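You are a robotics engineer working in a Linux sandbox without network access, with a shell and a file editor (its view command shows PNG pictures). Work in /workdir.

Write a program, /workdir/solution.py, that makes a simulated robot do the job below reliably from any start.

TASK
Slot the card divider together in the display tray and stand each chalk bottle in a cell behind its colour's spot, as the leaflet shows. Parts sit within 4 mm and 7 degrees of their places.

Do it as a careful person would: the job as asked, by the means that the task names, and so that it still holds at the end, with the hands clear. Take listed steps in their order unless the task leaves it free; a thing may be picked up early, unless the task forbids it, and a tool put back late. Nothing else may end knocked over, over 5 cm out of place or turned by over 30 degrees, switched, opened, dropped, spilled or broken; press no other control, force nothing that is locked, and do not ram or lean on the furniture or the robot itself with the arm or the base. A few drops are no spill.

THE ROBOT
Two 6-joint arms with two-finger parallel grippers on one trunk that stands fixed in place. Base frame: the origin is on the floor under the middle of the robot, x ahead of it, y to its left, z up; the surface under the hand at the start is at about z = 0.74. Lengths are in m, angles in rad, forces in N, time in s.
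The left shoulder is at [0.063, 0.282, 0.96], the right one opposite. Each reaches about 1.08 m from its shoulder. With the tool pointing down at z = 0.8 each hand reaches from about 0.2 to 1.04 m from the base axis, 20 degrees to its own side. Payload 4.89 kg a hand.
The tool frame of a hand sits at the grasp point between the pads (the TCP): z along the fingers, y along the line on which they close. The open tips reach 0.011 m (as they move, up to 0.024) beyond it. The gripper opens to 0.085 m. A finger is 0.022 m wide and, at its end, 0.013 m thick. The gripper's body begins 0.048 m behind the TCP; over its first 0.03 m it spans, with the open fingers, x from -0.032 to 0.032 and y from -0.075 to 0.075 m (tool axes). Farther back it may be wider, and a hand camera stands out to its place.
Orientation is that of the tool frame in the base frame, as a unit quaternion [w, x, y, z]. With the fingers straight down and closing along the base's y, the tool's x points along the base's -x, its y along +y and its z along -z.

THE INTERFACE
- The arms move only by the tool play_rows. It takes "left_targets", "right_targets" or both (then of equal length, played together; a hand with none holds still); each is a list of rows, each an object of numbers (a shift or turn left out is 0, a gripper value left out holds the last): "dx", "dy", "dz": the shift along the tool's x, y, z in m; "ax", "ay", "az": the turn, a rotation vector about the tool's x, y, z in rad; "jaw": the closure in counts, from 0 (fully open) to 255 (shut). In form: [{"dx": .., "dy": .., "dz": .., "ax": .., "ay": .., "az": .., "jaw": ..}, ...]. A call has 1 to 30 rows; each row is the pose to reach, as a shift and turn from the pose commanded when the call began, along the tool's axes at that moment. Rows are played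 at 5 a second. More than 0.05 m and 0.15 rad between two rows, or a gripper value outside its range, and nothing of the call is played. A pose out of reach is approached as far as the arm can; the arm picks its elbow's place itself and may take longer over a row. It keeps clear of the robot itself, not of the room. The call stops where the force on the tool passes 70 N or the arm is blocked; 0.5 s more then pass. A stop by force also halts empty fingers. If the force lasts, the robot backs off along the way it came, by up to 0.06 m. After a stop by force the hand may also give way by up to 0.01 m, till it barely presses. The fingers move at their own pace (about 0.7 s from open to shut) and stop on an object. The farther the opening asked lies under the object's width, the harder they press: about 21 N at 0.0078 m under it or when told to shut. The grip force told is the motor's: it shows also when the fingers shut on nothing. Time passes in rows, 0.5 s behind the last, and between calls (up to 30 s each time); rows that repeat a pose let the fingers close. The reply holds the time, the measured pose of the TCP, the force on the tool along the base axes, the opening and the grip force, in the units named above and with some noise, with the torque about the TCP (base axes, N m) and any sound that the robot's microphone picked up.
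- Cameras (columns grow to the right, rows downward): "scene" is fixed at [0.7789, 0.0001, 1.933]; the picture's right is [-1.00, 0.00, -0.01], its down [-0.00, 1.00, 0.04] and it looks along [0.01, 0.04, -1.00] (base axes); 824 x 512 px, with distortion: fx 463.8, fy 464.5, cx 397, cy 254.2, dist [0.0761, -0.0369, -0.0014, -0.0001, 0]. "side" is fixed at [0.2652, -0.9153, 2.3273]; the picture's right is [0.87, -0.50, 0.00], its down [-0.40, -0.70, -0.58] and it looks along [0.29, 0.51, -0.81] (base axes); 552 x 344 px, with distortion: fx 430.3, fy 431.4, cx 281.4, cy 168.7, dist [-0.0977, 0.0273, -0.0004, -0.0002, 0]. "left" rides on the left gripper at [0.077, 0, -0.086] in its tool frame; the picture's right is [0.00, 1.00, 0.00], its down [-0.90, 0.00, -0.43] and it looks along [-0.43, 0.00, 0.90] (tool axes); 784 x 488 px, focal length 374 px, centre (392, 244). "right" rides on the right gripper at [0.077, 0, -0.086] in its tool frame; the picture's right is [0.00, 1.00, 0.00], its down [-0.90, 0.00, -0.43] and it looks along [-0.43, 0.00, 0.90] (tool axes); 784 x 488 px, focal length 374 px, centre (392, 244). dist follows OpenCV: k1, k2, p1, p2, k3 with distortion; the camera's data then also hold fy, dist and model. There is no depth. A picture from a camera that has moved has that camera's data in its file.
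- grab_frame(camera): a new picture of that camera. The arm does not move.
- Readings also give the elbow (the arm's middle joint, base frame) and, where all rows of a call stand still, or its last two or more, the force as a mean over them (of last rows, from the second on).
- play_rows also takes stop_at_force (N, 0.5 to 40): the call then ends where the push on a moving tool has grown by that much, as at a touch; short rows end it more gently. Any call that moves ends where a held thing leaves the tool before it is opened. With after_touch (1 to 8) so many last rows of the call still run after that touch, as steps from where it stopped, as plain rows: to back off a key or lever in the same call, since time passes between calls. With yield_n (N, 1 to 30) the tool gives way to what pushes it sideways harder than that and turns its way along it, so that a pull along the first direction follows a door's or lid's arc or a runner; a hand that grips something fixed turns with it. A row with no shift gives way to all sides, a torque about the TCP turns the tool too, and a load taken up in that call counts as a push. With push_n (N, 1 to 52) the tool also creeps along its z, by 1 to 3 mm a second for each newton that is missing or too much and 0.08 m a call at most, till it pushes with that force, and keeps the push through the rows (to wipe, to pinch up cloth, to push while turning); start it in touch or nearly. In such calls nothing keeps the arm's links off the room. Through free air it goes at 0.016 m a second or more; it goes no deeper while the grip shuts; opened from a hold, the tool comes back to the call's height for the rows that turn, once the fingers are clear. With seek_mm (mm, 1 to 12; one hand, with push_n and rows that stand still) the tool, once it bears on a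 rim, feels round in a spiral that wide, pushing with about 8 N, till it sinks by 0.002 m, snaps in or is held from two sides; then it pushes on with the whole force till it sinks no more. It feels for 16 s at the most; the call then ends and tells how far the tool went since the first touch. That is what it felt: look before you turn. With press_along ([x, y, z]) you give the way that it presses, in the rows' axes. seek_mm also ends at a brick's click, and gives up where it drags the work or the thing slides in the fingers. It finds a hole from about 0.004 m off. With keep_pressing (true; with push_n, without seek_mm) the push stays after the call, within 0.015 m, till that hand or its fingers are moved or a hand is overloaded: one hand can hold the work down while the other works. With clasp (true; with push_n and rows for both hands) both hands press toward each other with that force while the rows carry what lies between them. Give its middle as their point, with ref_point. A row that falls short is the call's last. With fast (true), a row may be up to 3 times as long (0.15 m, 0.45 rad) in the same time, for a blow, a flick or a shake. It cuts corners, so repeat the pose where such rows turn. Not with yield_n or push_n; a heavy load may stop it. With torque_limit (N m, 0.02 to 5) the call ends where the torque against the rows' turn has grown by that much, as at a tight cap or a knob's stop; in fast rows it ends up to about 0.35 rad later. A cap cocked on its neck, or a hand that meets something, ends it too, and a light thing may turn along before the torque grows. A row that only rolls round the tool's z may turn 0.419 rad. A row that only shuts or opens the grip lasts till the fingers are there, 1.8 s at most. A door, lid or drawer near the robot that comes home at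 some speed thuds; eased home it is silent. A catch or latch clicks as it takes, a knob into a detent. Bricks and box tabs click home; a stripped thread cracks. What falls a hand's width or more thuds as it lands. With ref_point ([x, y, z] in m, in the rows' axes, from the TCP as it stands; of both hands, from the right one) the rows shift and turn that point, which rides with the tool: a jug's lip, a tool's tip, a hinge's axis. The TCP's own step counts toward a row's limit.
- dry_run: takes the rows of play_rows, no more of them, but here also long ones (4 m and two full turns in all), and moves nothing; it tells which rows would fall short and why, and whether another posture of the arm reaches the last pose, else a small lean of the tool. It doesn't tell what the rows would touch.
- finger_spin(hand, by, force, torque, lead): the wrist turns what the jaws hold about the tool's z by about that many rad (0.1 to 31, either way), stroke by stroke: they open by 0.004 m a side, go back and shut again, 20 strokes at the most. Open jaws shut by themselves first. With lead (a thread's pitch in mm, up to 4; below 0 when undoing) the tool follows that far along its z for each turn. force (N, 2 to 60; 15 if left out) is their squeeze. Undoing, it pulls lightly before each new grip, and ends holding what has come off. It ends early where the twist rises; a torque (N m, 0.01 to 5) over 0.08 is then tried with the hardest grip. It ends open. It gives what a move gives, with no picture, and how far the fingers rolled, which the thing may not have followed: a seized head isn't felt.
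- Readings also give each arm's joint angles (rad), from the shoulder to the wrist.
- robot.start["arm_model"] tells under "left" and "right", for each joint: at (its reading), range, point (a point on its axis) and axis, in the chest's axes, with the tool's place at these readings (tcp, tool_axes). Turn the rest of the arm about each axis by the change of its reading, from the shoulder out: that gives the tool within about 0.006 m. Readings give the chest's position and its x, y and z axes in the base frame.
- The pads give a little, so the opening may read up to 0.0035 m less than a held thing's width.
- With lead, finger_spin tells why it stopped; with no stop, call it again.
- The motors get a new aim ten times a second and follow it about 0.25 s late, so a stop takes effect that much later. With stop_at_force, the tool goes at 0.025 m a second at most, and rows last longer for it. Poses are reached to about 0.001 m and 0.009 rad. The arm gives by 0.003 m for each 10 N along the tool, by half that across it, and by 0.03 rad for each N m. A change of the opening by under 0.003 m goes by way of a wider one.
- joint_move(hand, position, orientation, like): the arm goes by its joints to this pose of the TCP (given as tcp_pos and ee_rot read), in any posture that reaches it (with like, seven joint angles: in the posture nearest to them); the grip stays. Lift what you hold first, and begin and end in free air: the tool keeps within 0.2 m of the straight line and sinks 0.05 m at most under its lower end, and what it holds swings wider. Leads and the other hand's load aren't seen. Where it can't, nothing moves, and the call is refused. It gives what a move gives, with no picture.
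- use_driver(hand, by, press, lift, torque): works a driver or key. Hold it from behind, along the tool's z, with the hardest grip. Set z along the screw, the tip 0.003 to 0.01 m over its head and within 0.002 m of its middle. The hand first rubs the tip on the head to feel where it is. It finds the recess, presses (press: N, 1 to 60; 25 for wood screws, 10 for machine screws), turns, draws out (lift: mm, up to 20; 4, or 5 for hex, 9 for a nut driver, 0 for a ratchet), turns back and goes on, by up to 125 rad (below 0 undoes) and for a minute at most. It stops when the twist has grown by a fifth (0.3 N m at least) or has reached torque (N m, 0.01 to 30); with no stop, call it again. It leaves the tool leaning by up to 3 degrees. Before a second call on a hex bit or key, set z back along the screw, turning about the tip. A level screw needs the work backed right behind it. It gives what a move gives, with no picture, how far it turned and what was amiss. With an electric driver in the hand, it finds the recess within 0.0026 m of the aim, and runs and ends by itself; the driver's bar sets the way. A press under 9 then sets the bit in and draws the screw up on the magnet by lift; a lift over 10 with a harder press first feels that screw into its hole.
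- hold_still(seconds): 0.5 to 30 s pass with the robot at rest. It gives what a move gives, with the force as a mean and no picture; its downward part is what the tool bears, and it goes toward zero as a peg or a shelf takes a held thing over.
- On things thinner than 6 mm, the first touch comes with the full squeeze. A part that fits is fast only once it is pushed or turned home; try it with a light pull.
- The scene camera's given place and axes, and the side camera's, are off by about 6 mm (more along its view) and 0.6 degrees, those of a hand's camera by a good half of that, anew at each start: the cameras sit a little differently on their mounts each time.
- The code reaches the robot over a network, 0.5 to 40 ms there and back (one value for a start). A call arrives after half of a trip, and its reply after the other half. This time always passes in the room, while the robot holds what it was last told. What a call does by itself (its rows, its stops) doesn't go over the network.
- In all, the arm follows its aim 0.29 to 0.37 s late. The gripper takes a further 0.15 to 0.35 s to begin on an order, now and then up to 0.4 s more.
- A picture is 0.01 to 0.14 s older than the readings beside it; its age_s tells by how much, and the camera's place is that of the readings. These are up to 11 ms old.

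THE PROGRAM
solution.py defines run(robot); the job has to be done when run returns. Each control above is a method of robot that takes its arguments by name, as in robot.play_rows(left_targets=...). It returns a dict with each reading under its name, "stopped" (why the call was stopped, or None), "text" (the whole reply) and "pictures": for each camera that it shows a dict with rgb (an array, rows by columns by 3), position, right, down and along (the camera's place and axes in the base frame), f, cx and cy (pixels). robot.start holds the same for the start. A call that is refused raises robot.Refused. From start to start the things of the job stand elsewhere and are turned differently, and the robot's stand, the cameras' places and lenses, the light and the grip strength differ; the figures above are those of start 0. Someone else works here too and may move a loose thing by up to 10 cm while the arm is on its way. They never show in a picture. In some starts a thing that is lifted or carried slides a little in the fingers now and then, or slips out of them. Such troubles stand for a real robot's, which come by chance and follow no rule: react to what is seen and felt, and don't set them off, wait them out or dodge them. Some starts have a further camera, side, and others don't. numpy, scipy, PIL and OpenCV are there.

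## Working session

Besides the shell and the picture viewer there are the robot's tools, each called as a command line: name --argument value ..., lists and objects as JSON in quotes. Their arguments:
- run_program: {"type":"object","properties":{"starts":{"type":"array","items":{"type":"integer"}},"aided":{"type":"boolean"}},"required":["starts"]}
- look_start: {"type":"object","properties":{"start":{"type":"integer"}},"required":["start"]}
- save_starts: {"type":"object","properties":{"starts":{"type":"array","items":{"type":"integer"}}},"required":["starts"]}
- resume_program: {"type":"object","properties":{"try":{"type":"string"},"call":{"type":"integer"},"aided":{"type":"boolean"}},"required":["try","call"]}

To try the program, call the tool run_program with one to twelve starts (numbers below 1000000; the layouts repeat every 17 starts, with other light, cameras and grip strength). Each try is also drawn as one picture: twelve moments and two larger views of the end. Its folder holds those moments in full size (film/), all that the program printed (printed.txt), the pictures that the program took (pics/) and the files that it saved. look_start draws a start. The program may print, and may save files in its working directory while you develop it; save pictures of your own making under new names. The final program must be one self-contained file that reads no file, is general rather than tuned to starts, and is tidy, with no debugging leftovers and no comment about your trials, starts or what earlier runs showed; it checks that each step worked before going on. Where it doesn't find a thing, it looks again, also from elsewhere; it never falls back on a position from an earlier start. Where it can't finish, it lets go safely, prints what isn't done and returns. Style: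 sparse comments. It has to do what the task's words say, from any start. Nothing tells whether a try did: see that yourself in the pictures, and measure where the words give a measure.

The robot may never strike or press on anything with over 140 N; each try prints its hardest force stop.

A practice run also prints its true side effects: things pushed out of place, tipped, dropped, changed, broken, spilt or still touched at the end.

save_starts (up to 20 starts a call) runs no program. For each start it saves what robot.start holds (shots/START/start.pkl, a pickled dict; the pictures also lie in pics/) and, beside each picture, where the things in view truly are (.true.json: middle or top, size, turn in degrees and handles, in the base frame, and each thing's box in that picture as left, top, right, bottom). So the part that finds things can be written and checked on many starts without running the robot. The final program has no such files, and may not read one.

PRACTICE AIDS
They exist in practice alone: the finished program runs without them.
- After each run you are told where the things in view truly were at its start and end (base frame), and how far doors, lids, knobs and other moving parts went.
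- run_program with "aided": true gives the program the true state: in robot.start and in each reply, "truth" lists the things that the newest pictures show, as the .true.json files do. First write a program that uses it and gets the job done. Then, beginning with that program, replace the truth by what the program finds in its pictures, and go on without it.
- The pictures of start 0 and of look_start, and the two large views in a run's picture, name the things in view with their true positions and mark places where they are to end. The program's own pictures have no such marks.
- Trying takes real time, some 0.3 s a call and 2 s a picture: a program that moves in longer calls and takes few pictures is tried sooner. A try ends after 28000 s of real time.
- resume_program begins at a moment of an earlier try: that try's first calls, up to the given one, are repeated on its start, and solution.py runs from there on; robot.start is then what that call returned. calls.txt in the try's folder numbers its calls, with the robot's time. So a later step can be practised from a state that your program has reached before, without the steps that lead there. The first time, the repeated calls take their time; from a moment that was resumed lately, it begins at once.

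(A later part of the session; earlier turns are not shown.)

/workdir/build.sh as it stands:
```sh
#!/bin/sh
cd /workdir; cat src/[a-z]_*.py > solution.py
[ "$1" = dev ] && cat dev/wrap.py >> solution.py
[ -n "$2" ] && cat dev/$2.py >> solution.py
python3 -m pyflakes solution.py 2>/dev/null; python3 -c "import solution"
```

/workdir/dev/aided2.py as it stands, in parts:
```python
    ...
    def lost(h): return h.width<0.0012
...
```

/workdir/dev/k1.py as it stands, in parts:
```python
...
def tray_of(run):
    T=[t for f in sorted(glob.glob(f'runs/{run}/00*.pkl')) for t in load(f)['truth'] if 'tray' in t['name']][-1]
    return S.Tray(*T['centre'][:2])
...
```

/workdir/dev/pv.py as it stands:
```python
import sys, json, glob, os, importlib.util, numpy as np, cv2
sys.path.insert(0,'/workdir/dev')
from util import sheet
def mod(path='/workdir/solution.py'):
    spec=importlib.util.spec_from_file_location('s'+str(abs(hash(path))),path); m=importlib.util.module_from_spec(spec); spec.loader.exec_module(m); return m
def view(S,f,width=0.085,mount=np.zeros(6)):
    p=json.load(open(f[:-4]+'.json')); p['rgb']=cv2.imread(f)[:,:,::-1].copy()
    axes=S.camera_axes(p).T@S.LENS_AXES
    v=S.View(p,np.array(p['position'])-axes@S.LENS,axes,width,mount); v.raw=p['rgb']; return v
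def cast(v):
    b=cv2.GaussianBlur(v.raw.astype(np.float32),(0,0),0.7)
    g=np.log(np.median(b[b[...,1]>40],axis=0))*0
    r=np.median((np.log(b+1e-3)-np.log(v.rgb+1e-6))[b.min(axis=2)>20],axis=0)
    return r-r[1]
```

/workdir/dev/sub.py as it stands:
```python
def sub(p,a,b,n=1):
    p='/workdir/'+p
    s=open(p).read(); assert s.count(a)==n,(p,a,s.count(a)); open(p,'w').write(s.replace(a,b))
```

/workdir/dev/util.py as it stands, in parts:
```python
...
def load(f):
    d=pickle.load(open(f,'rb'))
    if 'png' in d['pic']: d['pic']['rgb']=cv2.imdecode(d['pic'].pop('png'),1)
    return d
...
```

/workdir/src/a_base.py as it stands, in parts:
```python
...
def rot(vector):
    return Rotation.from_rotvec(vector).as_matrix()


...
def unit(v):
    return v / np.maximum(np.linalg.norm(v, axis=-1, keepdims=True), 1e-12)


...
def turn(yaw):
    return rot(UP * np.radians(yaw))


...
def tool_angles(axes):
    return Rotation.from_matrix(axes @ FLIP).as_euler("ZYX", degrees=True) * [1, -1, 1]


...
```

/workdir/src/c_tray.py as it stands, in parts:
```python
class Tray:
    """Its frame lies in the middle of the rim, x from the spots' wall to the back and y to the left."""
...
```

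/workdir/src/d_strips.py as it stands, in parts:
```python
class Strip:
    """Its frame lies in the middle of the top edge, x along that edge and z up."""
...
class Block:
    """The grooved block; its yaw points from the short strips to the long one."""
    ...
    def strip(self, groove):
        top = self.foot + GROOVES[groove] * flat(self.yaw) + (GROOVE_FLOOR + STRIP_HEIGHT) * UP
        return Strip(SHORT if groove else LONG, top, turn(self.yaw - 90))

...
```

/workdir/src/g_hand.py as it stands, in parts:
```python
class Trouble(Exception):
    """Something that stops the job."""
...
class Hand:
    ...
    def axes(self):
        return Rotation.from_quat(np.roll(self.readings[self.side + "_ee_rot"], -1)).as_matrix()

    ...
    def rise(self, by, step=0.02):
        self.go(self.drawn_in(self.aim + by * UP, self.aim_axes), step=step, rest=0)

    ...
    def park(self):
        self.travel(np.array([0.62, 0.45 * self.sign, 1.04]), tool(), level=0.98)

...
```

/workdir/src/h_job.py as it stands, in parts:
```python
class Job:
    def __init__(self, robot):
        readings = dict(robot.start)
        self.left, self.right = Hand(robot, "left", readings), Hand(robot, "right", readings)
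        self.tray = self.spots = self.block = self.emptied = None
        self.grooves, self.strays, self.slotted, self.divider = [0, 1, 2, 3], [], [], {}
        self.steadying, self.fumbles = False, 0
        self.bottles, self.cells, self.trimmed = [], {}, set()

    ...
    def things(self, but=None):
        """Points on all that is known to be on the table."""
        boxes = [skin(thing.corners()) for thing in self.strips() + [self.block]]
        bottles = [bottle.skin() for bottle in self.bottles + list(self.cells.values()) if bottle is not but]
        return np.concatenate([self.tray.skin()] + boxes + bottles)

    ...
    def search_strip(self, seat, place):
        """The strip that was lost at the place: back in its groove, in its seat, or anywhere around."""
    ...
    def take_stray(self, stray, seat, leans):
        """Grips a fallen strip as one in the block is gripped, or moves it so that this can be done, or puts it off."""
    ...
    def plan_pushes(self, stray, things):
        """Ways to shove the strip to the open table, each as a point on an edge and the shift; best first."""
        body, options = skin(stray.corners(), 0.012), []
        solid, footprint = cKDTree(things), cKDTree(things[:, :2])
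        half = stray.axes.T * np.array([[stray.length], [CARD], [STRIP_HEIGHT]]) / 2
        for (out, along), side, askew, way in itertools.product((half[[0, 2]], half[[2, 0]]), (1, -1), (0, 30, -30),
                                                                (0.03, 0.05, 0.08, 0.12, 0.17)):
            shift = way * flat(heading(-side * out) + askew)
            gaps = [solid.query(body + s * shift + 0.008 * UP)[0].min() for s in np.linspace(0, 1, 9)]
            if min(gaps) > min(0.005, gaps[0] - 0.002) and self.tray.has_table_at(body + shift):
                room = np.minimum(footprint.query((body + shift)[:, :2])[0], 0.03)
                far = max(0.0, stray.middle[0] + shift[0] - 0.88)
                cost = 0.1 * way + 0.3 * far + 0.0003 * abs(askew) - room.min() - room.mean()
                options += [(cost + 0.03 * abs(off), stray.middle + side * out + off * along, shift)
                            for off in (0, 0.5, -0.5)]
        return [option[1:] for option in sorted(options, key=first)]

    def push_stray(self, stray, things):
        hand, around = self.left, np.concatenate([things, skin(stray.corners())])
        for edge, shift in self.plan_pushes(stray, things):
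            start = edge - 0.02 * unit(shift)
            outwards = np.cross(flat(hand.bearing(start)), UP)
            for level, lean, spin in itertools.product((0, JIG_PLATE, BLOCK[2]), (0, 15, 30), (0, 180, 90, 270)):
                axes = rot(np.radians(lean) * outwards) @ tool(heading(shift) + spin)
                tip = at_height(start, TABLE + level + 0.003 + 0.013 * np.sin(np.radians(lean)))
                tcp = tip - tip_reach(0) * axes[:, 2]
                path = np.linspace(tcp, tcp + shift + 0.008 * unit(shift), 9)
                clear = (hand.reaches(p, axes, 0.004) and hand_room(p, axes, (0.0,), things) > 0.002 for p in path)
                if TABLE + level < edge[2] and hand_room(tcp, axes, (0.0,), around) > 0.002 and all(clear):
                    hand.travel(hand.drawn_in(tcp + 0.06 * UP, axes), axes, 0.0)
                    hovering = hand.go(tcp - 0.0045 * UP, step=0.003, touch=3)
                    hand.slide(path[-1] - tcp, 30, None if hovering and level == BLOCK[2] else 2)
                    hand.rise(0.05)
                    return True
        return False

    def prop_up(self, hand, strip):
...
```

View /workdir/runs/053_start10/film.png

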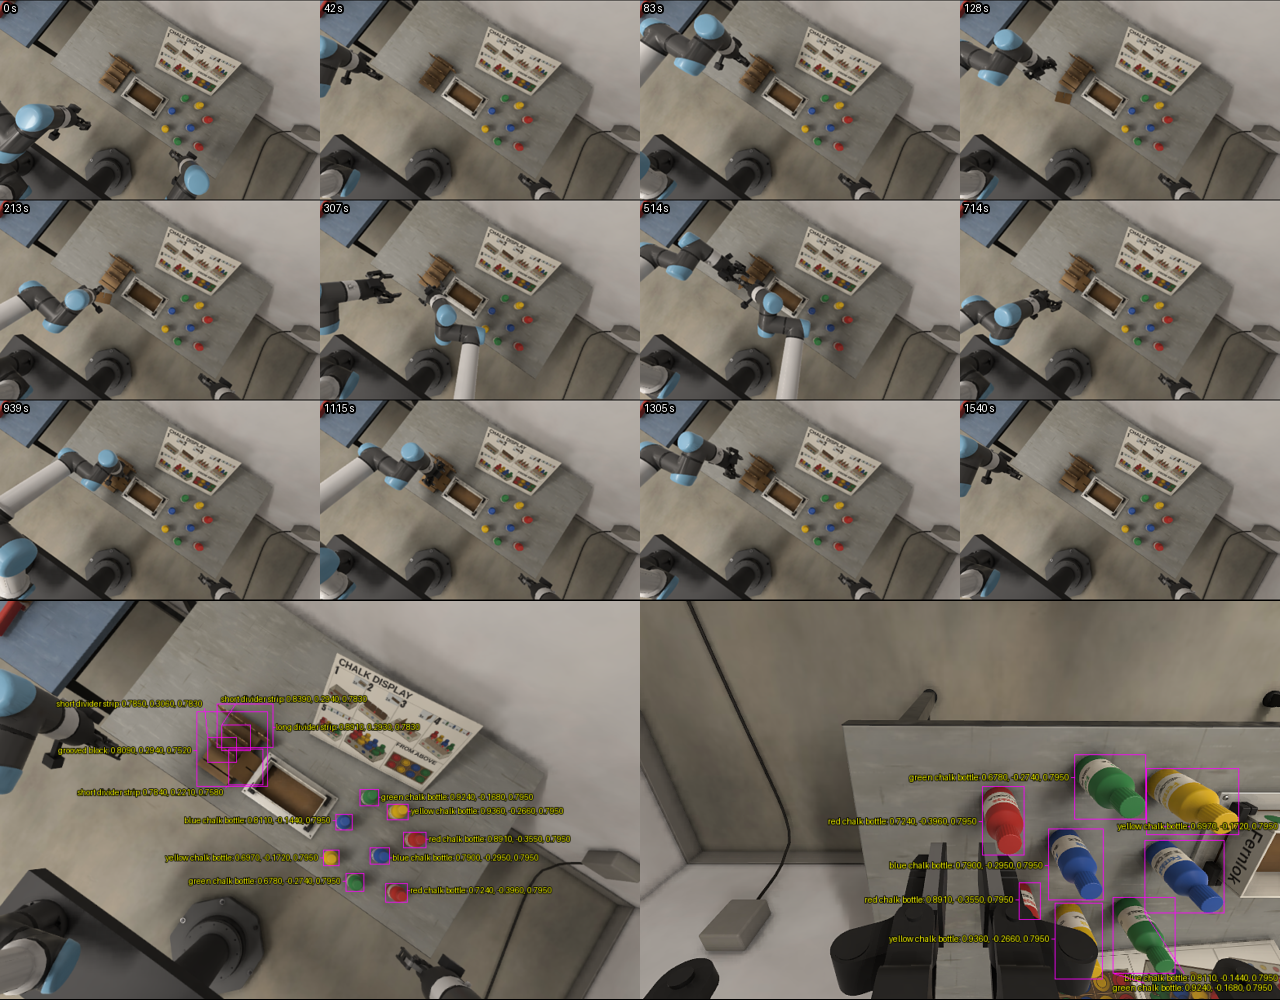

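```bash
cd /workdir; cat dev/resume.py; echo ------; cat dev/mkresume.py; echo -----; cat dev/k5.py; cat dev/sub.py
```

```text
def _truth(hand):
    return [(t["centre"], t["yaw"], t["tilt"]) for t in hand.robot.state["r"]["truth"] if "long" in t["name"]]


def _do(self):
    self.left.mount, self.right.mount = np.array([0.0007807683020214942, 0.0010668576007798714, -0.0012055430055879382, -0.000179198303424168, -0.0006330725018290883, -0.005950536990804154]), np.array([0.0016488288640292006, 0.0031696571146959903, -0.006613557057141187, -0.00291835106706866, 0.0006329186454909612, 0.00016026096587411207])
    self.tray, self.block = Tray(0.79, 0.0), Block(0.863, 0.302, -17.0)
    self.emptied = self.block.strip(0)
    long = True
    self.grooves, self.slotted = ([1, 2, 3], []) if long else ([], [None, 1, 0])
    t = min((t for t in self.left.robot.state["r"]["truth"] if "strip" in t["name"]), key=lambda t: t["centre"][2])
    self.strays = [Strip(0.1, np.array(t["centre"]) + 0.035 * UP, np.eye(3))]
    choices, self.choices = self.choices, lambda strays: []
    self.set_long_strip() if long else self.set_short_strip(-1)
    self.choices = choices
    if long:
        self.set_short_strip(1)
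    raise Trouble("practice ends here")


Job.do = _do
------
import sys,glob,pickle,numpy as np
run,mode=sys.argv[1:3]
D=[pickle.load(open(f,'rb')) for f in sorted(glob.glob(f'/workdir/runs/{run}/*.pkl'))]
m={d['side']:d['mount'].tolist() for d in D if d['mount'] is not None}
from pv import *
S=mod('/workdir/dev/solution_v4.py')
from util import load
F=sorted(glob.glob(f'/workdir/runs/{run}/*measure_tray.pkl')); V=[(lambda d: S.View(d['pic'],d['p'],S.camera_axes(d['pic']).T@S.LENS_AXES,d['w'],None,[]))(load(f)) for f in F]
if 'right' not in m:
    S.calibrate(S.find_tray(V[0]),[V[1:6]]); m['right']=V[1].mount.tolist()
T={t['name']:t for d in D for t in d['truth']}
tr=[t for d in D for t in d['truth'] if 'tray' in t['name']][-1]['centre']; b=T['grooved block']
open('/workdir/dev/resume.py','w').write(f'''

def _truth(hand):
    return [(t["centre"], t["yaw"], t["tilt"]) for t in hand.robot.state["r"]["truth"] if "long" in t["name"]]


def _do(self):
    self.left.mount, self.right.mount = np.array({m['left']}), np.array({m['right']})
    self.tray, self.block = Tray({tr[0]}, {tr[1]}), Block({b['centre'][0]}, {b['centre'][1]}, {b['yaw']+90})
    self.emptied = self.block.strip(0)
    long = {mode=='long'}
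    self.grooves, self.slotted = ([1, 2, 3], []) if long else ([], [None, 1, 0])
    t = min((t for t in self.left.robot.state["r"]["truth"] if "strip" in t["name"]), key=lambda t: t["centre"][2])
    self.strays = [Strip(0.1, np.array(t["centre"]) + 0.035 * UP, np.eye(3))]
    choices, self.choices = self.choices, lambda strays: []
    self.set_long_strip() if long else self.set_short_strip(-1)
    self.choices = choices
    if long:
        self.set_short_strip(1)
    raise Trouble("practice ends here")


Job.do = _do
''')
-----
import sys,glob,re,time; sys.path.insert(0,'/workdir/dev')
from pv import *; from util import load
from k1 import tray_of
S=mod()
np.set_printoptions(precision=3,suppress=True,linewidth=200)
class R:
    start={s+k:v for s in ('left','right') for k,v in (('_tcp_pos',[0.6,0,1]),('_ee_rot',[0,0,1,0]))}
for run,mid,yaw,tilt,grooves in [('052_start2',(0.7494,0.3502,0.7578),-107,62,[2,3,0]),('052_start15',(0.7214,0.294,0.7549),154,69,[2,3,0]),('052_start1',(0.6911,0.1529,0.7558),-165,68,[2,3,0]),
    ('052_start13',(0.649,0.2974,0.7586),-91,62,[2,3,0]),('052_start5',(0.7293,0.146,0.7568),83,65,[2,3,0]),('052_start10',(0.7461,0.2245,0.7636),-10,48,[2,3,0]),('052_start10',(0.7413,0.2215,0.7579),-1,61,[2,3,0]),('042_start117',(0.6107,0.2546,0.759),61,62,[])]:
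    J=S.Job(R); J.tray=tray_of(run); J.grooves=grooves
    b=[t for f in sorted(glob.glob(f'runs/{run}/01*.pkl')) for t in load(f)['truth'] if 'block' in t['name']][0]
    J.block=S.Block(*b['centre'][:2],b['yaw']+90)
    ax=max((S.turn(yaw)@S.rot([s*np.radians(tilt),0,0]) for s in (1,-1)),key=lambda a:a[:,2]@(J.block.foot-mid))
    st=S.Strip(S.SHORT,np.array(mid)+0.035*ax[:,2],ax)
    h=J.left; rec=[]
    h.travel=lambda tcp,axes,jaw: rec.append(('start',tcp-0.06*S.UP+0.024*axes[:,2]-mid,np.round(S.tool_angles(axes))))
    h.go=lambda *a,**k: False; h.rise=lambda *a: None
    h.slide=lambda shift,rows,push: rec.append(('shift',shift))
    t=time.time(); ok=J.push_stray(st,J.things()); print(run,'up',ax[:,2],ok,rec,round(time.time()-t,1))
def sub(p,a,b,n=1):
    p='/workdir/'+p
    s=open(p).read(); assert s.count(a)==n,(p,a,s.count(a)); open(p,'w').write(s.replace(a,b))
```

```bash
cd /workdir; python3 - <<'E'
import sys; sys.path.insert(0,'/workdir/dev')
from sub import sub
p='src/h_job.py'
sub(p,"self.steadying, self.fumbles = False, 0","self.steadying, self.fumbles, self.pushes = False, 0, []")
sub(p,"""        solid, footprint = cKDTree(things), cKDTree(things[:, :2])
""","""        solid, footprint = cKDTree(things), cKDTree(things[:, :2])
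        in_vain = [shift for middle, shift in self.pushes if np.linalg.norm(middle - stray.middle) < 0.01]
""")
sub(p,"""                cost = 0.1 * way + 0.3 * far + 0.0003 * abs(askew) - room.min() - room.mean()
""","""                cost = 0.1 * way + 0.3 * far + 0.0003 * abs(askew) - room.min() - room.mean()
                cost += 0.1 * sum(unit(earlier) @ unit(shift) > 0.7 for earlier in in_vain)
""")
sub(p,"""                    hand.rise(0.05)
                    return True
""","""                    hand.rise(0.05)
                    self.pushes.append((stray.middle, shift))
                    return True
""")
E
./build.sh
cat > dev/k6.py <<'E'
import sys,glob,re,time; sys.path.insert(0,'/workdir/dev')
from pv import *; from util import load
from k1 import tray_of
S=mod()
np.set_printoptions(precision=3,suppress=True,linewidth=200)
class R:
    start={s+k:v for s in ('left','right') for k,v in (('_tcp_pos',[0.6,0,1]),('_ee_rot',[0,0,1,0]))}
for run,mid,yaw,tilt,grooves in [('053_start10',(0.7537,0.2248,0.7637),-9,51,[2,3,0]),('053_start10',(0.7842,0.2212,0.7583),0,62,[2,3,0])]:
    J=S.Job(R); J.tray=tray_of(run); J.grooves=grooves
    b=[t for f in sorted(glob.glob(f'runs/{run}/01*.pkl')) for t in load(f)['truth'] if 'block' in t['name']][0]
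    J.block=S.Block(*b['centre'][:2],b['yaw']+90)
    ax=max((S.turn(yaw)@S.rot([s*np.radians(tilt),0,0]) for s in (1,-1)),key=lambda a:a[:,2]@(J.block.foot-mid))
    st=S.Strip(S.SHORT,np.array(mid)+0.035*ax[:,2],ax)
    h=J.left; rec=[]
    h.travel=lambda tcp,axes,jaw: rec.append(('start',tcp-0.06*S.UP+0.024*axes[:,2]-mid,np.round(S.tool_angles(axes))))
    h.go=lambda *a,**k: False; h.rise=lambda *a: None
    h.slide=lambda shift,rows,push: rec.append(('shift',shift))
    for k in range(4):
        rec.clear()
        t=time.time(); ok=J.push_stray(st,J.things()); print(run,'up',ax[:,2],ok,rec,round(time.time()-t,1))
    print({tuple(np.round(s,3)) for e,s in J.plan_pushes(st,J.things())})
E
python3 dev/k6.py
```

```text
053_start10 up [0.122 0.768 0.629] True [('start', array([0.007, 0.047, 0.007]), array([-9., 15.,  2.])), ('shift', array([-0.006, -0.038,  0.   ]))] 1.3
053_start10 up [0.122 0.768 0.629] True [('start', array([ 0.068, -0.024, -0.015]), array([-99.,  -0.,   0.])), ('shift', array([-0.057,  0.009,  0.   ]))] 1.5
053_start10 up [0.122 0.768 0.629] True [('start', array([-0.068,  0.024,  0.003]), array([-9., -0.,  0.])), ('shift', array([ 0.038, -0.006,  0.   ]))] 0.8
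053_start10 up [0.122 0.768 0.629] True [('start', array([0.007, 0.047, 0.007]), array([-9., 15.,  2.])), ('shift', array([-0.006, -0.038,  0.   ]))] 1.1
{(np.float64(-0.019), np.float64(-0.023), np.float64(0.0)), (np.float64(0.049), np.float64(-0.008), np.float64(0.0)), (np.float64(-0.03), np.float64(0.005), np.float64(0.0)), (np.float64(-0.049), np.float64(0.008), np.float64(0.0)), (np.float64(0.03), np.float64(-0.005), np.float64(0.0)), (np.float64(-0.005), np.float64(-0.03), np.float64(0.0))}
053_start10 up [0.    0.883 0.469] True [('start', array([-0.071,  0.   , -0.012]), array([ 90.,  -1., -15.])), ('shift', array([0.038, 0.   , 0.   ]))] 1.5
053_start10 up [0.    0.883 0.469] True [('start', array([0.025, 0.051, 0.009]), array([ 0., -0.,  0.])), ('shift', array([ 0.   , -0.038,  0.   ]))] 6.7
053_start10 up [0.    0.883 0.469] True [('start', array([ 0.068, -0.025, -0.009]), array([-120.,   -0.,    0.])), ('shift', array([-0.033,  0.019,  0.   ]))] 6.1
053_start10 up [0.    0.883 0.469] True [('start', array([-0.071,  0.   , -0.012]), array([ 90.,  -1., -15.])), ('shift', array([0.038, 0.   , 0.   ]))] 5.2
{(np.float64(0.0), np.float64(0.17), np.float64(0.0)), (np.float64(0.069), np.float64(-0.04), np.float64(0.0)), (np.float64(-0.08), np.float64(-0.0), np.float64(0.0)), (np.float64(0.026), np.float64(0.015), np.float64(0.0)), (np.float64(0.17), np.float64(0.0), np.float64(0.0)), (np.float64(0.085), np.float64(-0.147), np.float64(0.0)), (np.float64(0.06), np.float64(-0.104), np.float64(0.0)), (np.float64(0.069), np.float64(0.04), np.float64(0.0)), (np.float64(0.026), np.float64(-0.015), np.float64(0.0)), (np.float64(0.043), np.float64(-0.025), np.float64(0.0)), (np.float64(-0.06), np.float64(-0.104), np.float64(0.0)), (np.float64(0.015), np.float64(0.026), np.float64(0.0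)), (np.float64(0.043), np.float64(0.025), np.float64(0.0)), (np.float64(0.12), np.float64(0.0), np.float64(0.0)), (np.float64(0.147), np.float64(0.085), np.float64(0.0)), (np.float64(0.0), np.float64(-0.05), np.float64(0.0)), (np.float64(0.08), np.float64(0.0), np.float64(0.0)), (np.float64(-0.025), np.float64(-0.043), np.float64(0.0)), (np.float64(0.03), np.float64(0.0), np.float64(0.0)), (np.float64(-0.069), np.float64(-0.04), np.float64(0.0)), (np.float64(0.0), np.float64(-0.08), np.float64(0.0)), (np.float64(0.015), np.float64(-0.026), np.float64(0.0)), (np.float64(0.0), np.float64(0.03), np.float64(0.0)), (np.float64(0.04), np.float64(-0.069), np.float64(0.0)), (np.float64(-0.085), np.float64(0.147), np.float64(0.0)), (np.float64(0.0), np.float64(-0.12), np.float64(0.0)), (np.float64(0.0), np.float64(-0.03), np.float64(0.0)), (np.float64(-0.04), np.float64(-0.069), np.float64(0.0)), (np.float64(0.04), np.float64(0.069), np.float64(0.0)), (np.float64(0.0), np.float64(0.12), np.float64(0.0)), (np.float64(0.05), np.float64(0.0), np.float64(0.0)), (np.float64(-0.025), np.float64(0.043), np.float64(0.0)), (np.float64(-0.069), np.float64(0.04), np.float64(0.0)), (np.float64(0.06), np.float64(0.104), np.float64(0.0)), (np.float64(-0.03), np.float64(-0.0), np.float64(0.0)), (np.float64(0.025), np.float64(-0.043), np.float64(0.0)), (np.float64(-0.043), np.float64(-0.025), np.float64(0.0)), (np.float64(0.025), np.float64(0.043), np.float64(0.0)), (np.float64(-0.05), np.float64(-0.0), np.float64(0.0)), (np.float64(0.0), np.float64(0.05), np.float64(0.0)), (np.float64(0.147), np.float64(-0.085), np.float64(0.0)), (np.float64(-0.04), np.float64(0.069), np.float64(0.0)), (np.float64(0.0), np.float64(0.08), np.float64(0.0)), (np.float64(-0.015), np.float64(0.026), np.float64(0.0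)), (np.float64(0.085), np.float64(0.147), np.float64(0.0)), (np.float64(0.104), np.float64(0.06), np.float64(0.0)), (np.float64(-0.026), np.float64(-0.015), np.float64(0.0)), (np.float64(0.0), np.float64(-0.17), np.float64(0.0)), (np.float64(-0.026), np.float64(0.015), np.float64(0.0)), (np.float64(-0.043), np.float64(0.025), np.float64(0.0)), (np.float64(-0.085), np.float64(-0.147), np.float64(0.0)), (np.float64(0.104), np.float64(-0.06), np.float64(0.0)), (np.float64(-0.06), np.float64(0.104), np.float64(0.0)), (np.float64(-0.015), np.float64(-0.026), np.float64(0.0))}
```

```bash
cd /workdir; cat > dev/mkresume6.py <<'E'
import sys,glob,pickle,numpy as np
run=sys.argv[1]
D=[pickle.load(open(f,'rb')) for f in sorted(glob.glob(f'/workdir/runs/{run}/*.pkl'))]
m={d['side']:d['mount'].tolist() for d in D if d['mount'] is not None}
T={t['name']:t for d in D for t in d['truth']}
tr=[t for d in D for t in d['truth'] if 'tray' in t['name']][-1]['centre']; b=T['grooved block']
open('/workdir/dev/resume.py','w').write(f'''

def _do(self):
    hand = self.left
    self.left.mount, self.right.mount = np.array({m['left']}), np.array({m['right']})
    self.tray, self.block = Tray({tr[0]}, {tr[1]}), Block({b['centre'][0]}, {b['centre'][1]}, {b['yaw']+90})
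    self.emptied = self.block.strip(1)
    self.grooves = [2, 3, 0]
    self.choices = lambda strays: []
    seat, place = self.seat(1), hand.tcp
    for _ in range(7):
        stray = self.search_strip(seat, place)
        try:
            if self.take_stray(stray, seat, (0, 10, 20)):
                break
            place = hand.tcp
        except Lost as lost:
            place = lost.place
            hand.rise(0.04)
            self.right.park()
    else:
        raise Trouble("gave up")
    raise Trouble("practice ends here")


Job.do = _do
''')
E
python3 dev/mkresume6.py 053_start10; ./build.sh dev resume; grep -n "DROPPED call" runs/053_start10/log.txt | cut -c1-150; sed -n 205,212p runs/053_start10/calls.txt | cut -c1-150
```

```text
4:DROPPED call 48 [([0.634, 0.274, 0.741], -69.0, 90)]
23:DROPPED call 129 [([0.633, 0.292, 0.741], 111.0, 90)]
42:DROPPED call 210 [([0.754, 0.224, 0.763], -9.0, 51)]
205 574.3 s play_rows
206 576.2 s play_rows
207 577.6 s play_rows
208 578.6 s play_rows
209 580.3 s play_rows
210 580.3 s grab_frame
211 586.9 s play_rows
212 586.9 s grab_frame
```

resume_program --try "053_start10" --call 209 --aided true

```text
start 10: the program ran to its end; ended at 1125 s after 183 calls; force stops 2, the hardest at 110 N; side effects: none; picture: runs/054_start10/film.png
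truly, at the start (base frame, m): long divider strip middle [0.89, 0.293, 0.783], turned -91.0 degrees; short divider strip middle [0.725, 0.295, 0.783], turned -91.0 degrees; short divider strip middle [0.78, 0.295, 0.783], turned -91.0 degrees; short divider strip middle [0.835, 0.294, 0.783], turned -91.0 degrees; red chalk bottle middle [0.891, -0.355, 0.795], turned 132.0 degrees; red chalk bottle middle [0.724, -0.396, 0.795], turned -17.0 degrees; yellow chalk bottle middle [0.697, -0.172, 0.795], turned -94.0 degrees; yellow chalk bottle middle [0.936, -0.266, 0.795], turned -61.0 degrees; blue chalk bottle middle [0.811, -0.144, 0.795], turned 59.0 degrees; blue chalk bottle middle [0.79, -0.295, 0.795], turned 126.0 degrees; green chalk bottle middle [0.924, -0.168, 0.795], turned -22.0 degrees; green chalk bottle middle [0.678, -0.274, 0.795], turned -59.0 degrees; display tray middle [0.79, 0.05, 0.775], turned -90.0 degrees
truly, at the end (base frame, m): long divider strip middle [0.95, 0.3, 0.783], turned -85.0 degrees; short divider strip middle [0.721, 0.267, 0.741], turned 95.0 degrees; short divider strip middle [0.84, 0.291, 0.783], turned -85.0 degrees; short divider strip middle [0.891, 0.295, 0.783], turned -85.0 degrees; red chalk bottle middle [0.891, -0.355, 0.795], turned 132.0 degrees; red chalk bottle middle [0.724, -0.396, 0.795], turned -17.0 degrees; yellow chalk bottle middle [0.697, -0.172, 0.795], turned -94.0 degrees; yellow chalk bottle middle [0.936, -0.266, 0.795], turned -61.0 degrees; blue chalk bottle middle [0.811, -0.144, 0.795], turned 59.0 degrees; blue chalk bottle middle [0.79, -0.295, 0.795], turned 126.0 degrees; green chalk bottle middle [0.924, -0.168, 0.795], turned -22.0 degrees; green chalk bottle middle [0.678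, -0.274, 0.795], turned -59.0 degrees; grooved block middle [0.864, 0.293, 0.752], turned -85.0 degrees
search plan! push search plan! push search plan! push search plan! push search plan! push!
Not finished: a fallen strip lies where it can't be picked up. Still to place: 4 of the 4 strips and 8 of the 8 bottles.
```

```bash
cd /workdir; cut -c1-330 runs/054_start10/log.txt
```

```text
>> search_strip call 0 (Strip(101 mid [0.79  0.103 0.785] yaw 0 pitch 0 tilt 0), [0.7604 0.2288 0.8446])
TEXT 578.9 ['stops so far: 2, the hardest at 110 N']
TEXT 585.7 ['stops so far: 2, the hardest at 110 N']
TEXT 586.8 ['stops so far: 2, the hardest at 110 N']
TEXT 591.2 ['stops so far: 2, the hardest at 110 N']
TEXT 595.2 ['stops so far: 2, the hardest at 110 N']
TEXT 598.4 ['stops so far: 2, the hardest at 110 N']
TEXT 604.3 ['stops so far: 2, the hardest at 110 N']
TEXT 640.9 ['stops so far: 2, the hardest at 110 N']
TEXT 643.1 ['stops so far: 2, the hardest at 110 N']
TEXT 644.6 ['stops so far: 2, the hardest at 110 N']
TEXT 646.0 ['stops so far: 2, the hardest at 110 N']
TEXT 649.4 ['stops so far: 2, the hardest at 110 N']
TEXT 650.8 ['stops so far: 2, the hardest at 110 N']
TEXT 652.2 ['stops so far: 2, the hardest at 110 N']
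TEXT 655.8 ['stops so far: 2, the hardest at 110 N']
TEXT 657.2 ['stops so far: 2, the hardest at 110 N']
TEXT 658.7 ['stops so far: 2, the hardest at 110 N']
TEXT 661.2 ['stops so far: 2, the hardest at 110 N']
TEXT 662.6 ['stops so far: 2, the hardest at 110 N']
TEXT 664.0 ['stops so far: 2, the hardest at 110 N']
TEXT 669.0 ['stops so far: 2, the hardest at 110 N']
TEXT 670.5 ['stops so far: 2, the hardest at 110 N']
<< search_strip call 32 Strip(101 mid [0.6662 0.3107 0.7415] yaw 97 pitch 0 tilt 90) [('long ', [0.94, 0.298, 0.783], -86.0, 6), ('short', [0.666, 0.311, 0.741], 97.0, 90), ('short', [0.83, 0.291, 0.783], -86.0, 5), ('short', [0.882, 0.294, 0.783], -86.0, 0)]
>> plan_lift call 32 (Strip(101 mid [0.6662 0.3107 0.7415] yaw 97 pitch 0 tilt 90), array)
<< plan_lift call 32 None [('long ', [0.94, 0.298, 0.783], -86.0, 6), ('short', [0.666, 0.311, 0.741], 97.0, 90), ('short', [0.83, 0.291, 0.783], -86.0, 5), ('short', [0.882, 0.294, 0.783], -86.0, 0)]
>> push_stray call 32 (Strip(101 mid [0.6662 0.3107 0.7415] yaw 97 pitch 0 tilt 90), array)
TEXT 675.8 ['stops so far: 2, the hardest at 110 N']
TEXT 679.8 ['stops so far: 2, the hardest at 110 N']
TEXT 681.9 ['stops so far: 2, the hardest at 110 N']
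TEXT 687.3 ['stops so far: 2, the hardest at 110 N']
STOP 687.3 take_stray/push_stray stopped in row 24 (left hand): the force on the to L [0.6115, 0.3034, 0.764] R [0.62, -0.45, 1.0404]
TEXT 693.9 ['stops so far: 2, the hardest at 110 N']
MOVED 693.9 take_stray/push_stray short divider strip [0.666, 0.311, 0.741] [0.695, 0.314, 0.741] 97.0 97.0 90 R [0.6199, -0.45, 1.0404] L [0.6494, 0.3087, 0.7641]
TEXT 695.4 ['stops so far: 2, the hardest at 110 N']
<< push_stray call 38 True [('long ', [0.94, 0.298, 0.783], -86.0, 6), ('short', [0.695, 0.314, 0.741], 97.0, 90), ('short', [0.83, 0.291, 0.783], -86.0, 5), ('short', [0.882, 0.294, 0.783], -86.0, 0)]
>> search_strip call 38 (Strip(101 mid [0.79  0.103 0.785] yaw 0 pitch 0 tilt 0), [0.6497 0.3082 0.8138])
TEXT 697.2 ['stops so far: 2, the hardest at 110 N']
TEXT 704.0 ['stops so far: 2, the hardest at 110 N']
TEXT 708.2 ['stops so far: 2, the hardest at 110 N']
TEXT 712.6 ['stops so far: 2, the hardest at 110 N']
TEXT 715.8 ['stops so far: 2, the hardest at 110 N']
TEXT 721.6 ['stops so far: 2, the hardest at 110 N']
TEXT 750.4 ['stops so far: 2, the hardest at 110 N']
TEXT 752.8 ['stops so far: 2, the hardest at 110 N']
TEXT 754.2 ['stops so far: 2, the hardest at 110 N']
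TEXT 755.5 ['stops so far: 2, the hardest at 110 N']
TEXT 759.0 ['stops so far: 2, the hardest at 110 N']
TEXT 760.4 ['stops so far: 2, the hardest at 110 N']
TEXT 761.8 ['stops so far: 2, the hardest at 110 N']
TEXT 765.4 ['stops so far: 2, the hardest at 110 N']
TEXT 766.8 ['stops so far: 2, the hardest at 110 N']
TEXT 768.2 ['stops so far: 2, the hardest at 110 N']
TEXT 770.9 ['stops so far: 2, the hardest at 110 N']
TEXT 772.3 ['stops so far: 2, the hardest at 110 N']
TEXT 773.6 ['stops so far: 2, the hardest at 110 N']
TEXT 778.4 ['stops so far: 2, the hardest at 110 N']
TEXT 779.8 ['stops so far: 2, the hardest at 110 N']
<< search_strip call 69 Strip(101 mid [0.695  0.3142 0.7415] yaw -82 pitch 0 tilt 90) [('long ', [0.94, 0.298, 0.783], -86.0, 6), ('short', [0.695, 0.314, 0.741], 97.0, 90), ('short', [0.83, 0.291, 0.783], -86.0, 5), ('short', [0.882, 0.294, 0.783], -86.0, 0)]
>> plan_lift call 69 (Strip(101 mid [0.695  0.3142 0.7415] yaw -82 pitch 0 tilt 90), array)
<< plan_lift call 69 None [('long ', [0.94, 0.298, 0.783], -86.0, 6), ('short', [0.695, 0.314, 0.741], 97.0, 90), ('short', [0.83, 0.291, 0.783], -86.0, 5), ('short', [0.882, 0.294, 0.783], -86.0, 0)]
>> push_stray call 69 (Strip(101 mid [0.695  0.3142 0.7415] yaw -82 pitch 0 tilt 90), array)
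TEXT 783.7 ['stops so far: 2, the hardest at 110 N']
TEXT 788.7 ['stops so far: 2, the hardest at 110 N']
TEXT 790.7 ['stops so far: 2, the hardest at 110 N']
TEXT 796.2 ['stops so far: 2, the hardest at 110 N']
STOP 796.2 take_stray/push_stray stopped in row 24 (left hand): the force on the to L [0.6897, 0.382, 0.7665] R [0.6199, -0.45, 1.0404]
TEXT 802.8 ['stops so far: 2, the hardest at 110 N']
MOVED 802.8 take_stray/push_stray short divider strip [0.695, 0.314, 0.741] [0.687, 0.294, 0.741] 97.0 98.0 90 R [0.6199, -0.45, 1.0404] L [0.6752, 0.3469, 0.7678]
TEXT 804.2 ['stops so far: 2, the hardest at 110 N']
<< push_stray call 75 True [('long ', [0.94, 0.298, 0.783], -86.0, 6), ('short', [0.687, 0.294, 0.741], 98.0, 90), ('short', [0.83, 0.291, 0.783], -86.0, 5), ('short', [0.882, 0.294, 0.783], -86.0, 0)]
>> search_strip call 75 (Strip(101 mid [0.79  0.103 0.785] yaw 0 pitch 0 tilt 0), [0.675  0.347  0.8175])
TEXT 806.1 ['stops so far: 2, the hardest at 110 N']
TEXT 811.6 ['stops so far: 2, the hardest at 110 N']
TEXT 815.8 ['stops so far: 2, the hardest at 110 N']
TEXT 820.1 ['stops so far: 2, the hardest at 110 N']
TEXT 823.2 ['stops so far: 2, the hardest at 110 N']
TEXT 828.9 ['stops so far: 2, the hardest at 110 N']
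TEXT 855.2 ['stops so far: 2, the hardest at 110 N']
TEXT 857.5 ['stops so far: 2, the hardest at 110 N']
TEXT 858.9 ['stops so far: 2, the hardest at 110 N']
TEXT 860.2 ['stops so far: 2, the hardest at 110 N']
TEXT 863.8 ['stops so far: 2, the hardest at 110 N']
TEXT 865.2 ['stops so far: 2, the hardest at 110 N']
TEXT 866.5 ['stops so far: 2, the hardest at 110 N']
TEXT 870.0 ['stops so far: 2, the hardest at 110 N']
TEXT 871.5 ['stops so far: 2, the hardest at 110 N']
TEXT 872.8 ['stops so far: 2, the hardest at 110 N']
TEXT 875.3 ['stops so far: 2, the hardest at 110 N']
TEXT 876.7 ['stops so far: 2, the hardest at 110 N']
TEXT 878.1 ['stops so far: 2, the hardest at 110 N']
TEXT 883.1 ['stops so far: 2, the hardest at 110 N']
TEXT 884.5 ['stops so far: 2, the hardest at 110 N']
<< search_strip call 106 Strip(101 mid [0.687  0.2937 0.7415] yaw 98 pitch 0 tilt 90) [('long ', [0.94, 0.298, 0.783], -86.0, 6), ('short', [0.687, 0.294, 0.741], 98.0, 90), ('short', [0.83, 0.291, 0.783], -86.0, 5), ('short', [0.882, 0.294, 0.783], -86.0, 0)]
>> plan_lift call 106 (Strip(101 mid [0.687  0.2937 0.7415] yaw 98 pitch 0 tilt 90), array)
<< plan_lift call 106 None [('long ', [0.94, 0.298, 0.783], -86.0, 6), ('short', [0.687, 0.294, 0.741], 98.0, 90), ('short', [0.83, 0.291, 0.783], -86.0, 5), ('short', [0.882, 0.294, 0.783], -86.0, 0)]
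>> push_stray call 106 (Strip(101 mid [0.687  0.2937 0.7415] yaw 98 pitch 0 tilt 90), array)
TEXT 888.4 ['stops so far: 2, the hardest at 110 N']
TEXT 892.4 ['stops so far: 2, the hardest at 110 N']
TEXT 894.4 ['stops so far: 2, the hardest at 110 N']
TEXT 899.8 ['stops so far: 2, the hardest at 110 N']
STOP 899.8 take_stray/push_stray stopped in row 23 (left hand): the force on the to L [0.6775, 0.3636, 0.7639] R [0.62, -0.45, 1.0404]
TEXT 906.4 ['stops so far: 2, the hardest at 110 N']
MOVED 906.4 take_stray/push_stray short divider strip [0.687, 0.294, 0.741] [0.692, 0.265, 0.741] 98.0 98.0 90 R [0.6199, -0.45, 1.0405] L [0.6828, 0.3261, 0.7638]
TEXT 907.9 ['stops so far: 2, the hardest at 110 N']
<< push_stray call 112 True [('long ', [0.94, 0.298, 0.783], -86.0, 6), ('short', [0.692, 0.265, 0.741], 98.0, 90), ('short', [0.83, 0.291, 0.783], -86.0, 5), ('short', [0.882, 0.294, 0.783], -86.0, 0)]
>> search_strip call 112 (Strip(101 mid [0.79  0.103 0.785] yaw 0 pitch 0 tilt 0), [0.6825 0.3257 0.8136])
TEXT 909.7 ['stops so far: 2, the hardest at 110 N']
TEXT 916.5 ['stops so far: 2, the hardest at 110 N']
TEXT 920.8 ['stops so far: 2, the hardest at 110 N']
TEXT 924.7 ['stops so far: 2, the hardest at 110 N']
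TEXT 927.8 ['stops so far: 2, the hardest at 110 N']
TEXT 933.2 ['stops so far: 2, the hardest at 110 N']
TEXT 961.6 ['stops so far: 2, the hardest at 110 N']
TEXT 963.8 ['stops so far: 2, the hardest at 110 N']
TEXT 965.2 ['stops so far: 2, the hardest at 110 N']
TEXT 966.5 ['stops so far: 2, the hardest at 110 N']
TEXT 970.0 ['stops so far: 2, the hardest at 110 N']
TEXT 971.5 ['stops so far: 2, the hardest at 110 N']
TEXT 972.8 ['stops so far: 2, the hardest at 110 N']
TEXT 976.4 ['stops so far: 2, the hardest at 110 N']
TEXT 977.8 ['stops so far: 2, the hardest at 110 N']
TEXT 979.1 ['stops so far: 2, the hardest at 110 N']
TEXT 981.6 ['stops so far: 2, the hardest at 110 N']
TEXT 983.0 ['stops so far: 2, the hardest at 110 N']
TEXT 984.4 ['stops so far: 2, the hardest at 110 N']
TEXT 989.2 ['stops so far: 2, the hardest at 110 N']
TEXT 990.6 ['stops so far: 2, the hardest at 110 N']
<< search_strip call 143 Strip(101 mid [0.6916 0.265  0.7415] yaw 98 pitch 0 tilt 90) [('long ', [0.94, 0.298, 0.783], -86.0, 6), ('short', [0.692, 0.265, 0.741], 98.0, 90), ('short', [0.83, 0.291, 0.783], -86.0, 5), ('short', [0.882, 0.294, 0.783], -86.0, 0)]
>> plan_lift call 143 (Strip(101 mid [0.6916 0.265  0.7415] yaw 98 pitch 0 tilt 90), array)
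<< plan_lift call 143 None [('long ', [0.94, 0.298, 0.783], -86.0, 6), ('short', [0.692, 0.265, 0.741], 98.0, 90), ('short', [0.83, 0.291, 0.783], -86.0, 5), ('short', [0.882, 0.294, 0.783], -86.0, 0)]
>> push_stray call 143 (Strip(101 mid [0.6916 0.265  0.7415] yaw 98 pitch 0 tilt 90), array)
TEXT 995.1 ['stops so far: 2, the hardest at 110 N']
TEXT 999.0 ['stops so far: 2, the hardest at 110 N']
TEXT 1001.1 ['stops so far: 2, the hardest at 110 N']
TEXT 1006.7 ['stops so far: 2, the hardest at 110 N']
STOP 1006.7 take_stray/push_stray stopped in row 24 (left hand): the force on the to L [0.638, 0.2574, 0.7642] R [0.62, -0.45, 1.0404]
TEXT 1013.4 ['stops so far: 2, the hardest at 110 N']
MOVED 1013.4 take_stray/push_stray short divider strip [0.692, 0.265, 0.741] [0.721, 0.267, 0.742] 98.0 95.0 90 R [0.6199, -0.45, 1.0405] L [0.6749, 0.2624, 0.764]
MOVED 1013.4 take_stray/push_stray short divider strip [0.83, 0.291, 0.783] [0.84, 0.29, 0.783] -86.0 -85.0 6 R [0.6199, -0.45, 1.0405] L [0.6749, 0.2624, 0.764]
MOVED 1013.4 take_stray/push_stray short divider strip [0.882, 0.294, 0.783] [0.891, 0.295, 0.783] -86.0 -85.0 0 R [0.6199, -0.45, 1.0405] L [0.6749, 0.2624, 0.764]
MOVED 1013.4 take_stray/push_stray long divider strip [0.94, 0.298, 0.783] [0.949, 0.3, 0.783] -86.0 -85.0 6 R [0.6199, -0.45, 1.0405] L [0.6749, 0.2624, 0.764]
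MOVED 1013.4 take_stray/push_stray grooved block [0.855, 0.293, 0.752] [0.864, 0.293, 0.752] -86.0 -85.0 0 R [0.6199, -0.45, 1.0405] L [0.6749, 0.2624, 0.764]
TEXT 1014.9 ['stops so far: 2, the hardest at 110 N']
<< push_stray call 149 True [('long ', [0.95, 0.3, 0.783], -85.0, 6), ('short', [0.721, 0.267, 0.741], 95.0, 90), ('short', [0.84, 0.291, 0.783], -85.0, 6), ('short', [0.891, 0.295, 0.783], -85.0, 0)]
>> search_strip call 149 (Strip(101 mid [0.79  0.103 0.785] yaw 0 pitch 0 tilt 0), [0.6757 0.2626 0.8135])
TEXT 1016.8 ['stops so far: 2, the hardest at 110 N']
TEXT 1023.5 ['stops so far: 2, the hardest at 110 N']
TEXT 1027.5 ['stops so far: 2, the hardest at 110 N']
TEXT 1031.8 ['stops so far: 2, the hardest at 110 N']
TEXT 1034.7 ['stops so far: 2, the hardest at 110 N']
TEXT 1040.3 ['stops so far: 2, the hardest at 110 N']
TEXT 1076.9 ['stops so far: 2, the hardest at 110 N']
TEXT 1079.1 ['stops so far: 2, the hardest at 110 N']
TEXT 1080.6 ['stops so far: 2, the hardest at 110 N']
TEXT 1082.0 ['stops so far: 2, the hardest at 110 N']
TEXT 1085.5 ['stops so far: 2, the hardest at 110 N']
TEXT 1087.0 ['stops so far: 2, the hardest at 110 N']
TEXT 1088.3 ['stops so far: 2, the hardest at 110 N']
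TEXT 1091.9 ['stops so far: 2, the hardest at 110 N']
TEXT 1093.3 ['stops so far: 2, the hardest at 110 N']
TEXT 1094.7 ['stops so far: 2, the hardest at 110 N']
TEXT 1097.2 ['stops so far: 2, the hardest at 110 N']
TEXT 1098.6 ['stops so far: 2, the hardest at 110 N']
TEXT 1100.0 ['stops so far: 2, the hardest at 110 N']
TEXT 1104.7 ['stops so far: 2, the hardest at 110 N']
TEXT 1106.2 ['stops so far: 2, the hardest at 110 N']
<< search_strip call 180 Strip(101 mid [0.7204 0.2675 0.7415] yaw 96 pitch 0 tilt 90) [('long ', [0.95, 0.3, 0.783], -85.0, 6), ('short', [0.721, 0.267, 0.741], 95.0, 90), ('short', [0.84, 0.291, 0.783], -85.0, 6), ('short', [0.891, 0.295, 0.783], -85.0, 0)]
>> plan_lift call 180 (Strip(101 mid [0.7204 0.2675 0.7415] yaw 96 pitch 0 tilt 90), array)
<< plan_lift call 180 None [('long ', [0.95, 0.3, 0.783], -85.0, 6), ('short', [0.721, 0.267, 0.741], 95.0, 90), ('short', [0.84, 0.291, 0.783], -85.0, 6), ('short', [0.891, 0.295, 0.783], -85.0, 0)]
>> push_stray call 180 (Strip(101 mid [0.7204 0.2675 0.7415] yaw 96 pitch 0 tilt 90), array)
<< push_stray call 180 False [('long ', [0.95, 0.3, 0.783], -85.0, 6), ('short', [0.721, 0.267, 0.741], 95.0, 90), ('short', [0.84, 0.291, 0.783], -85.0, 6), ('short', [0.891, 0.295, 0.783], -85.0, 0)]
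Not finished: a fallen strip lies where it can't be picked up. Still to place: 4 of the 4 strips and 8 of the 8 bottles.
TEXT 1118.8 ['stops so far: 2, the hardest at 110 N']
TEXT 1123.3 ['stops so far: 2, the hardest at 110 N']
TEXT 1124.6 ['stops so far: 2, the hardest at 110 N']
aim errors [0.381  0.3869 0.4152] [0.8541 0.9173 1.    ] cpu 177 clock 1124.6 calls 183 pics 50
```

View /workdir/runs/054_start10/film.png

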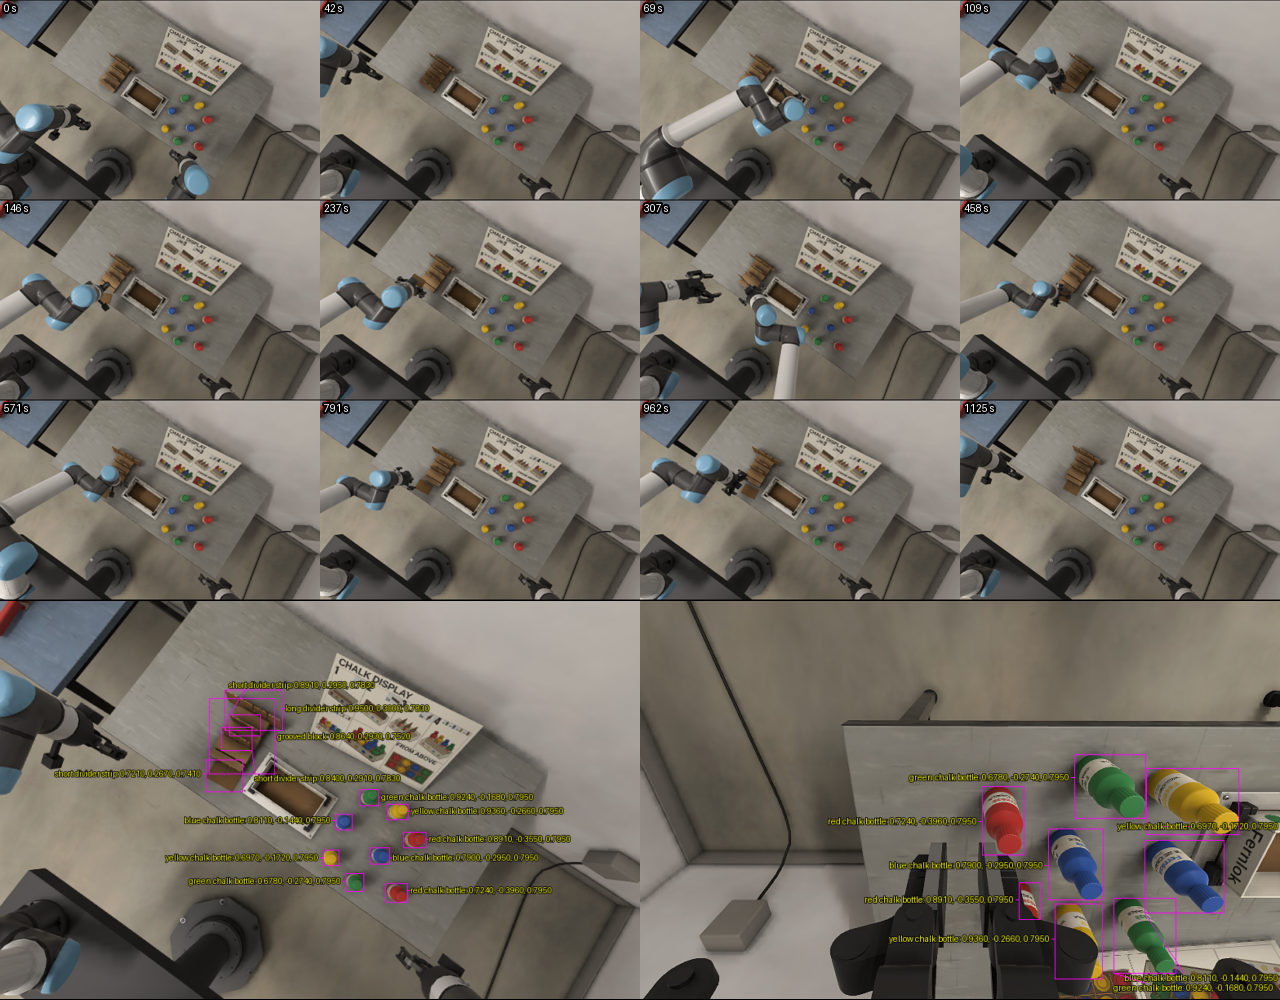

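```bash
cd /workdir; ./build.sh dev drop6
```

```text
(no output)
```

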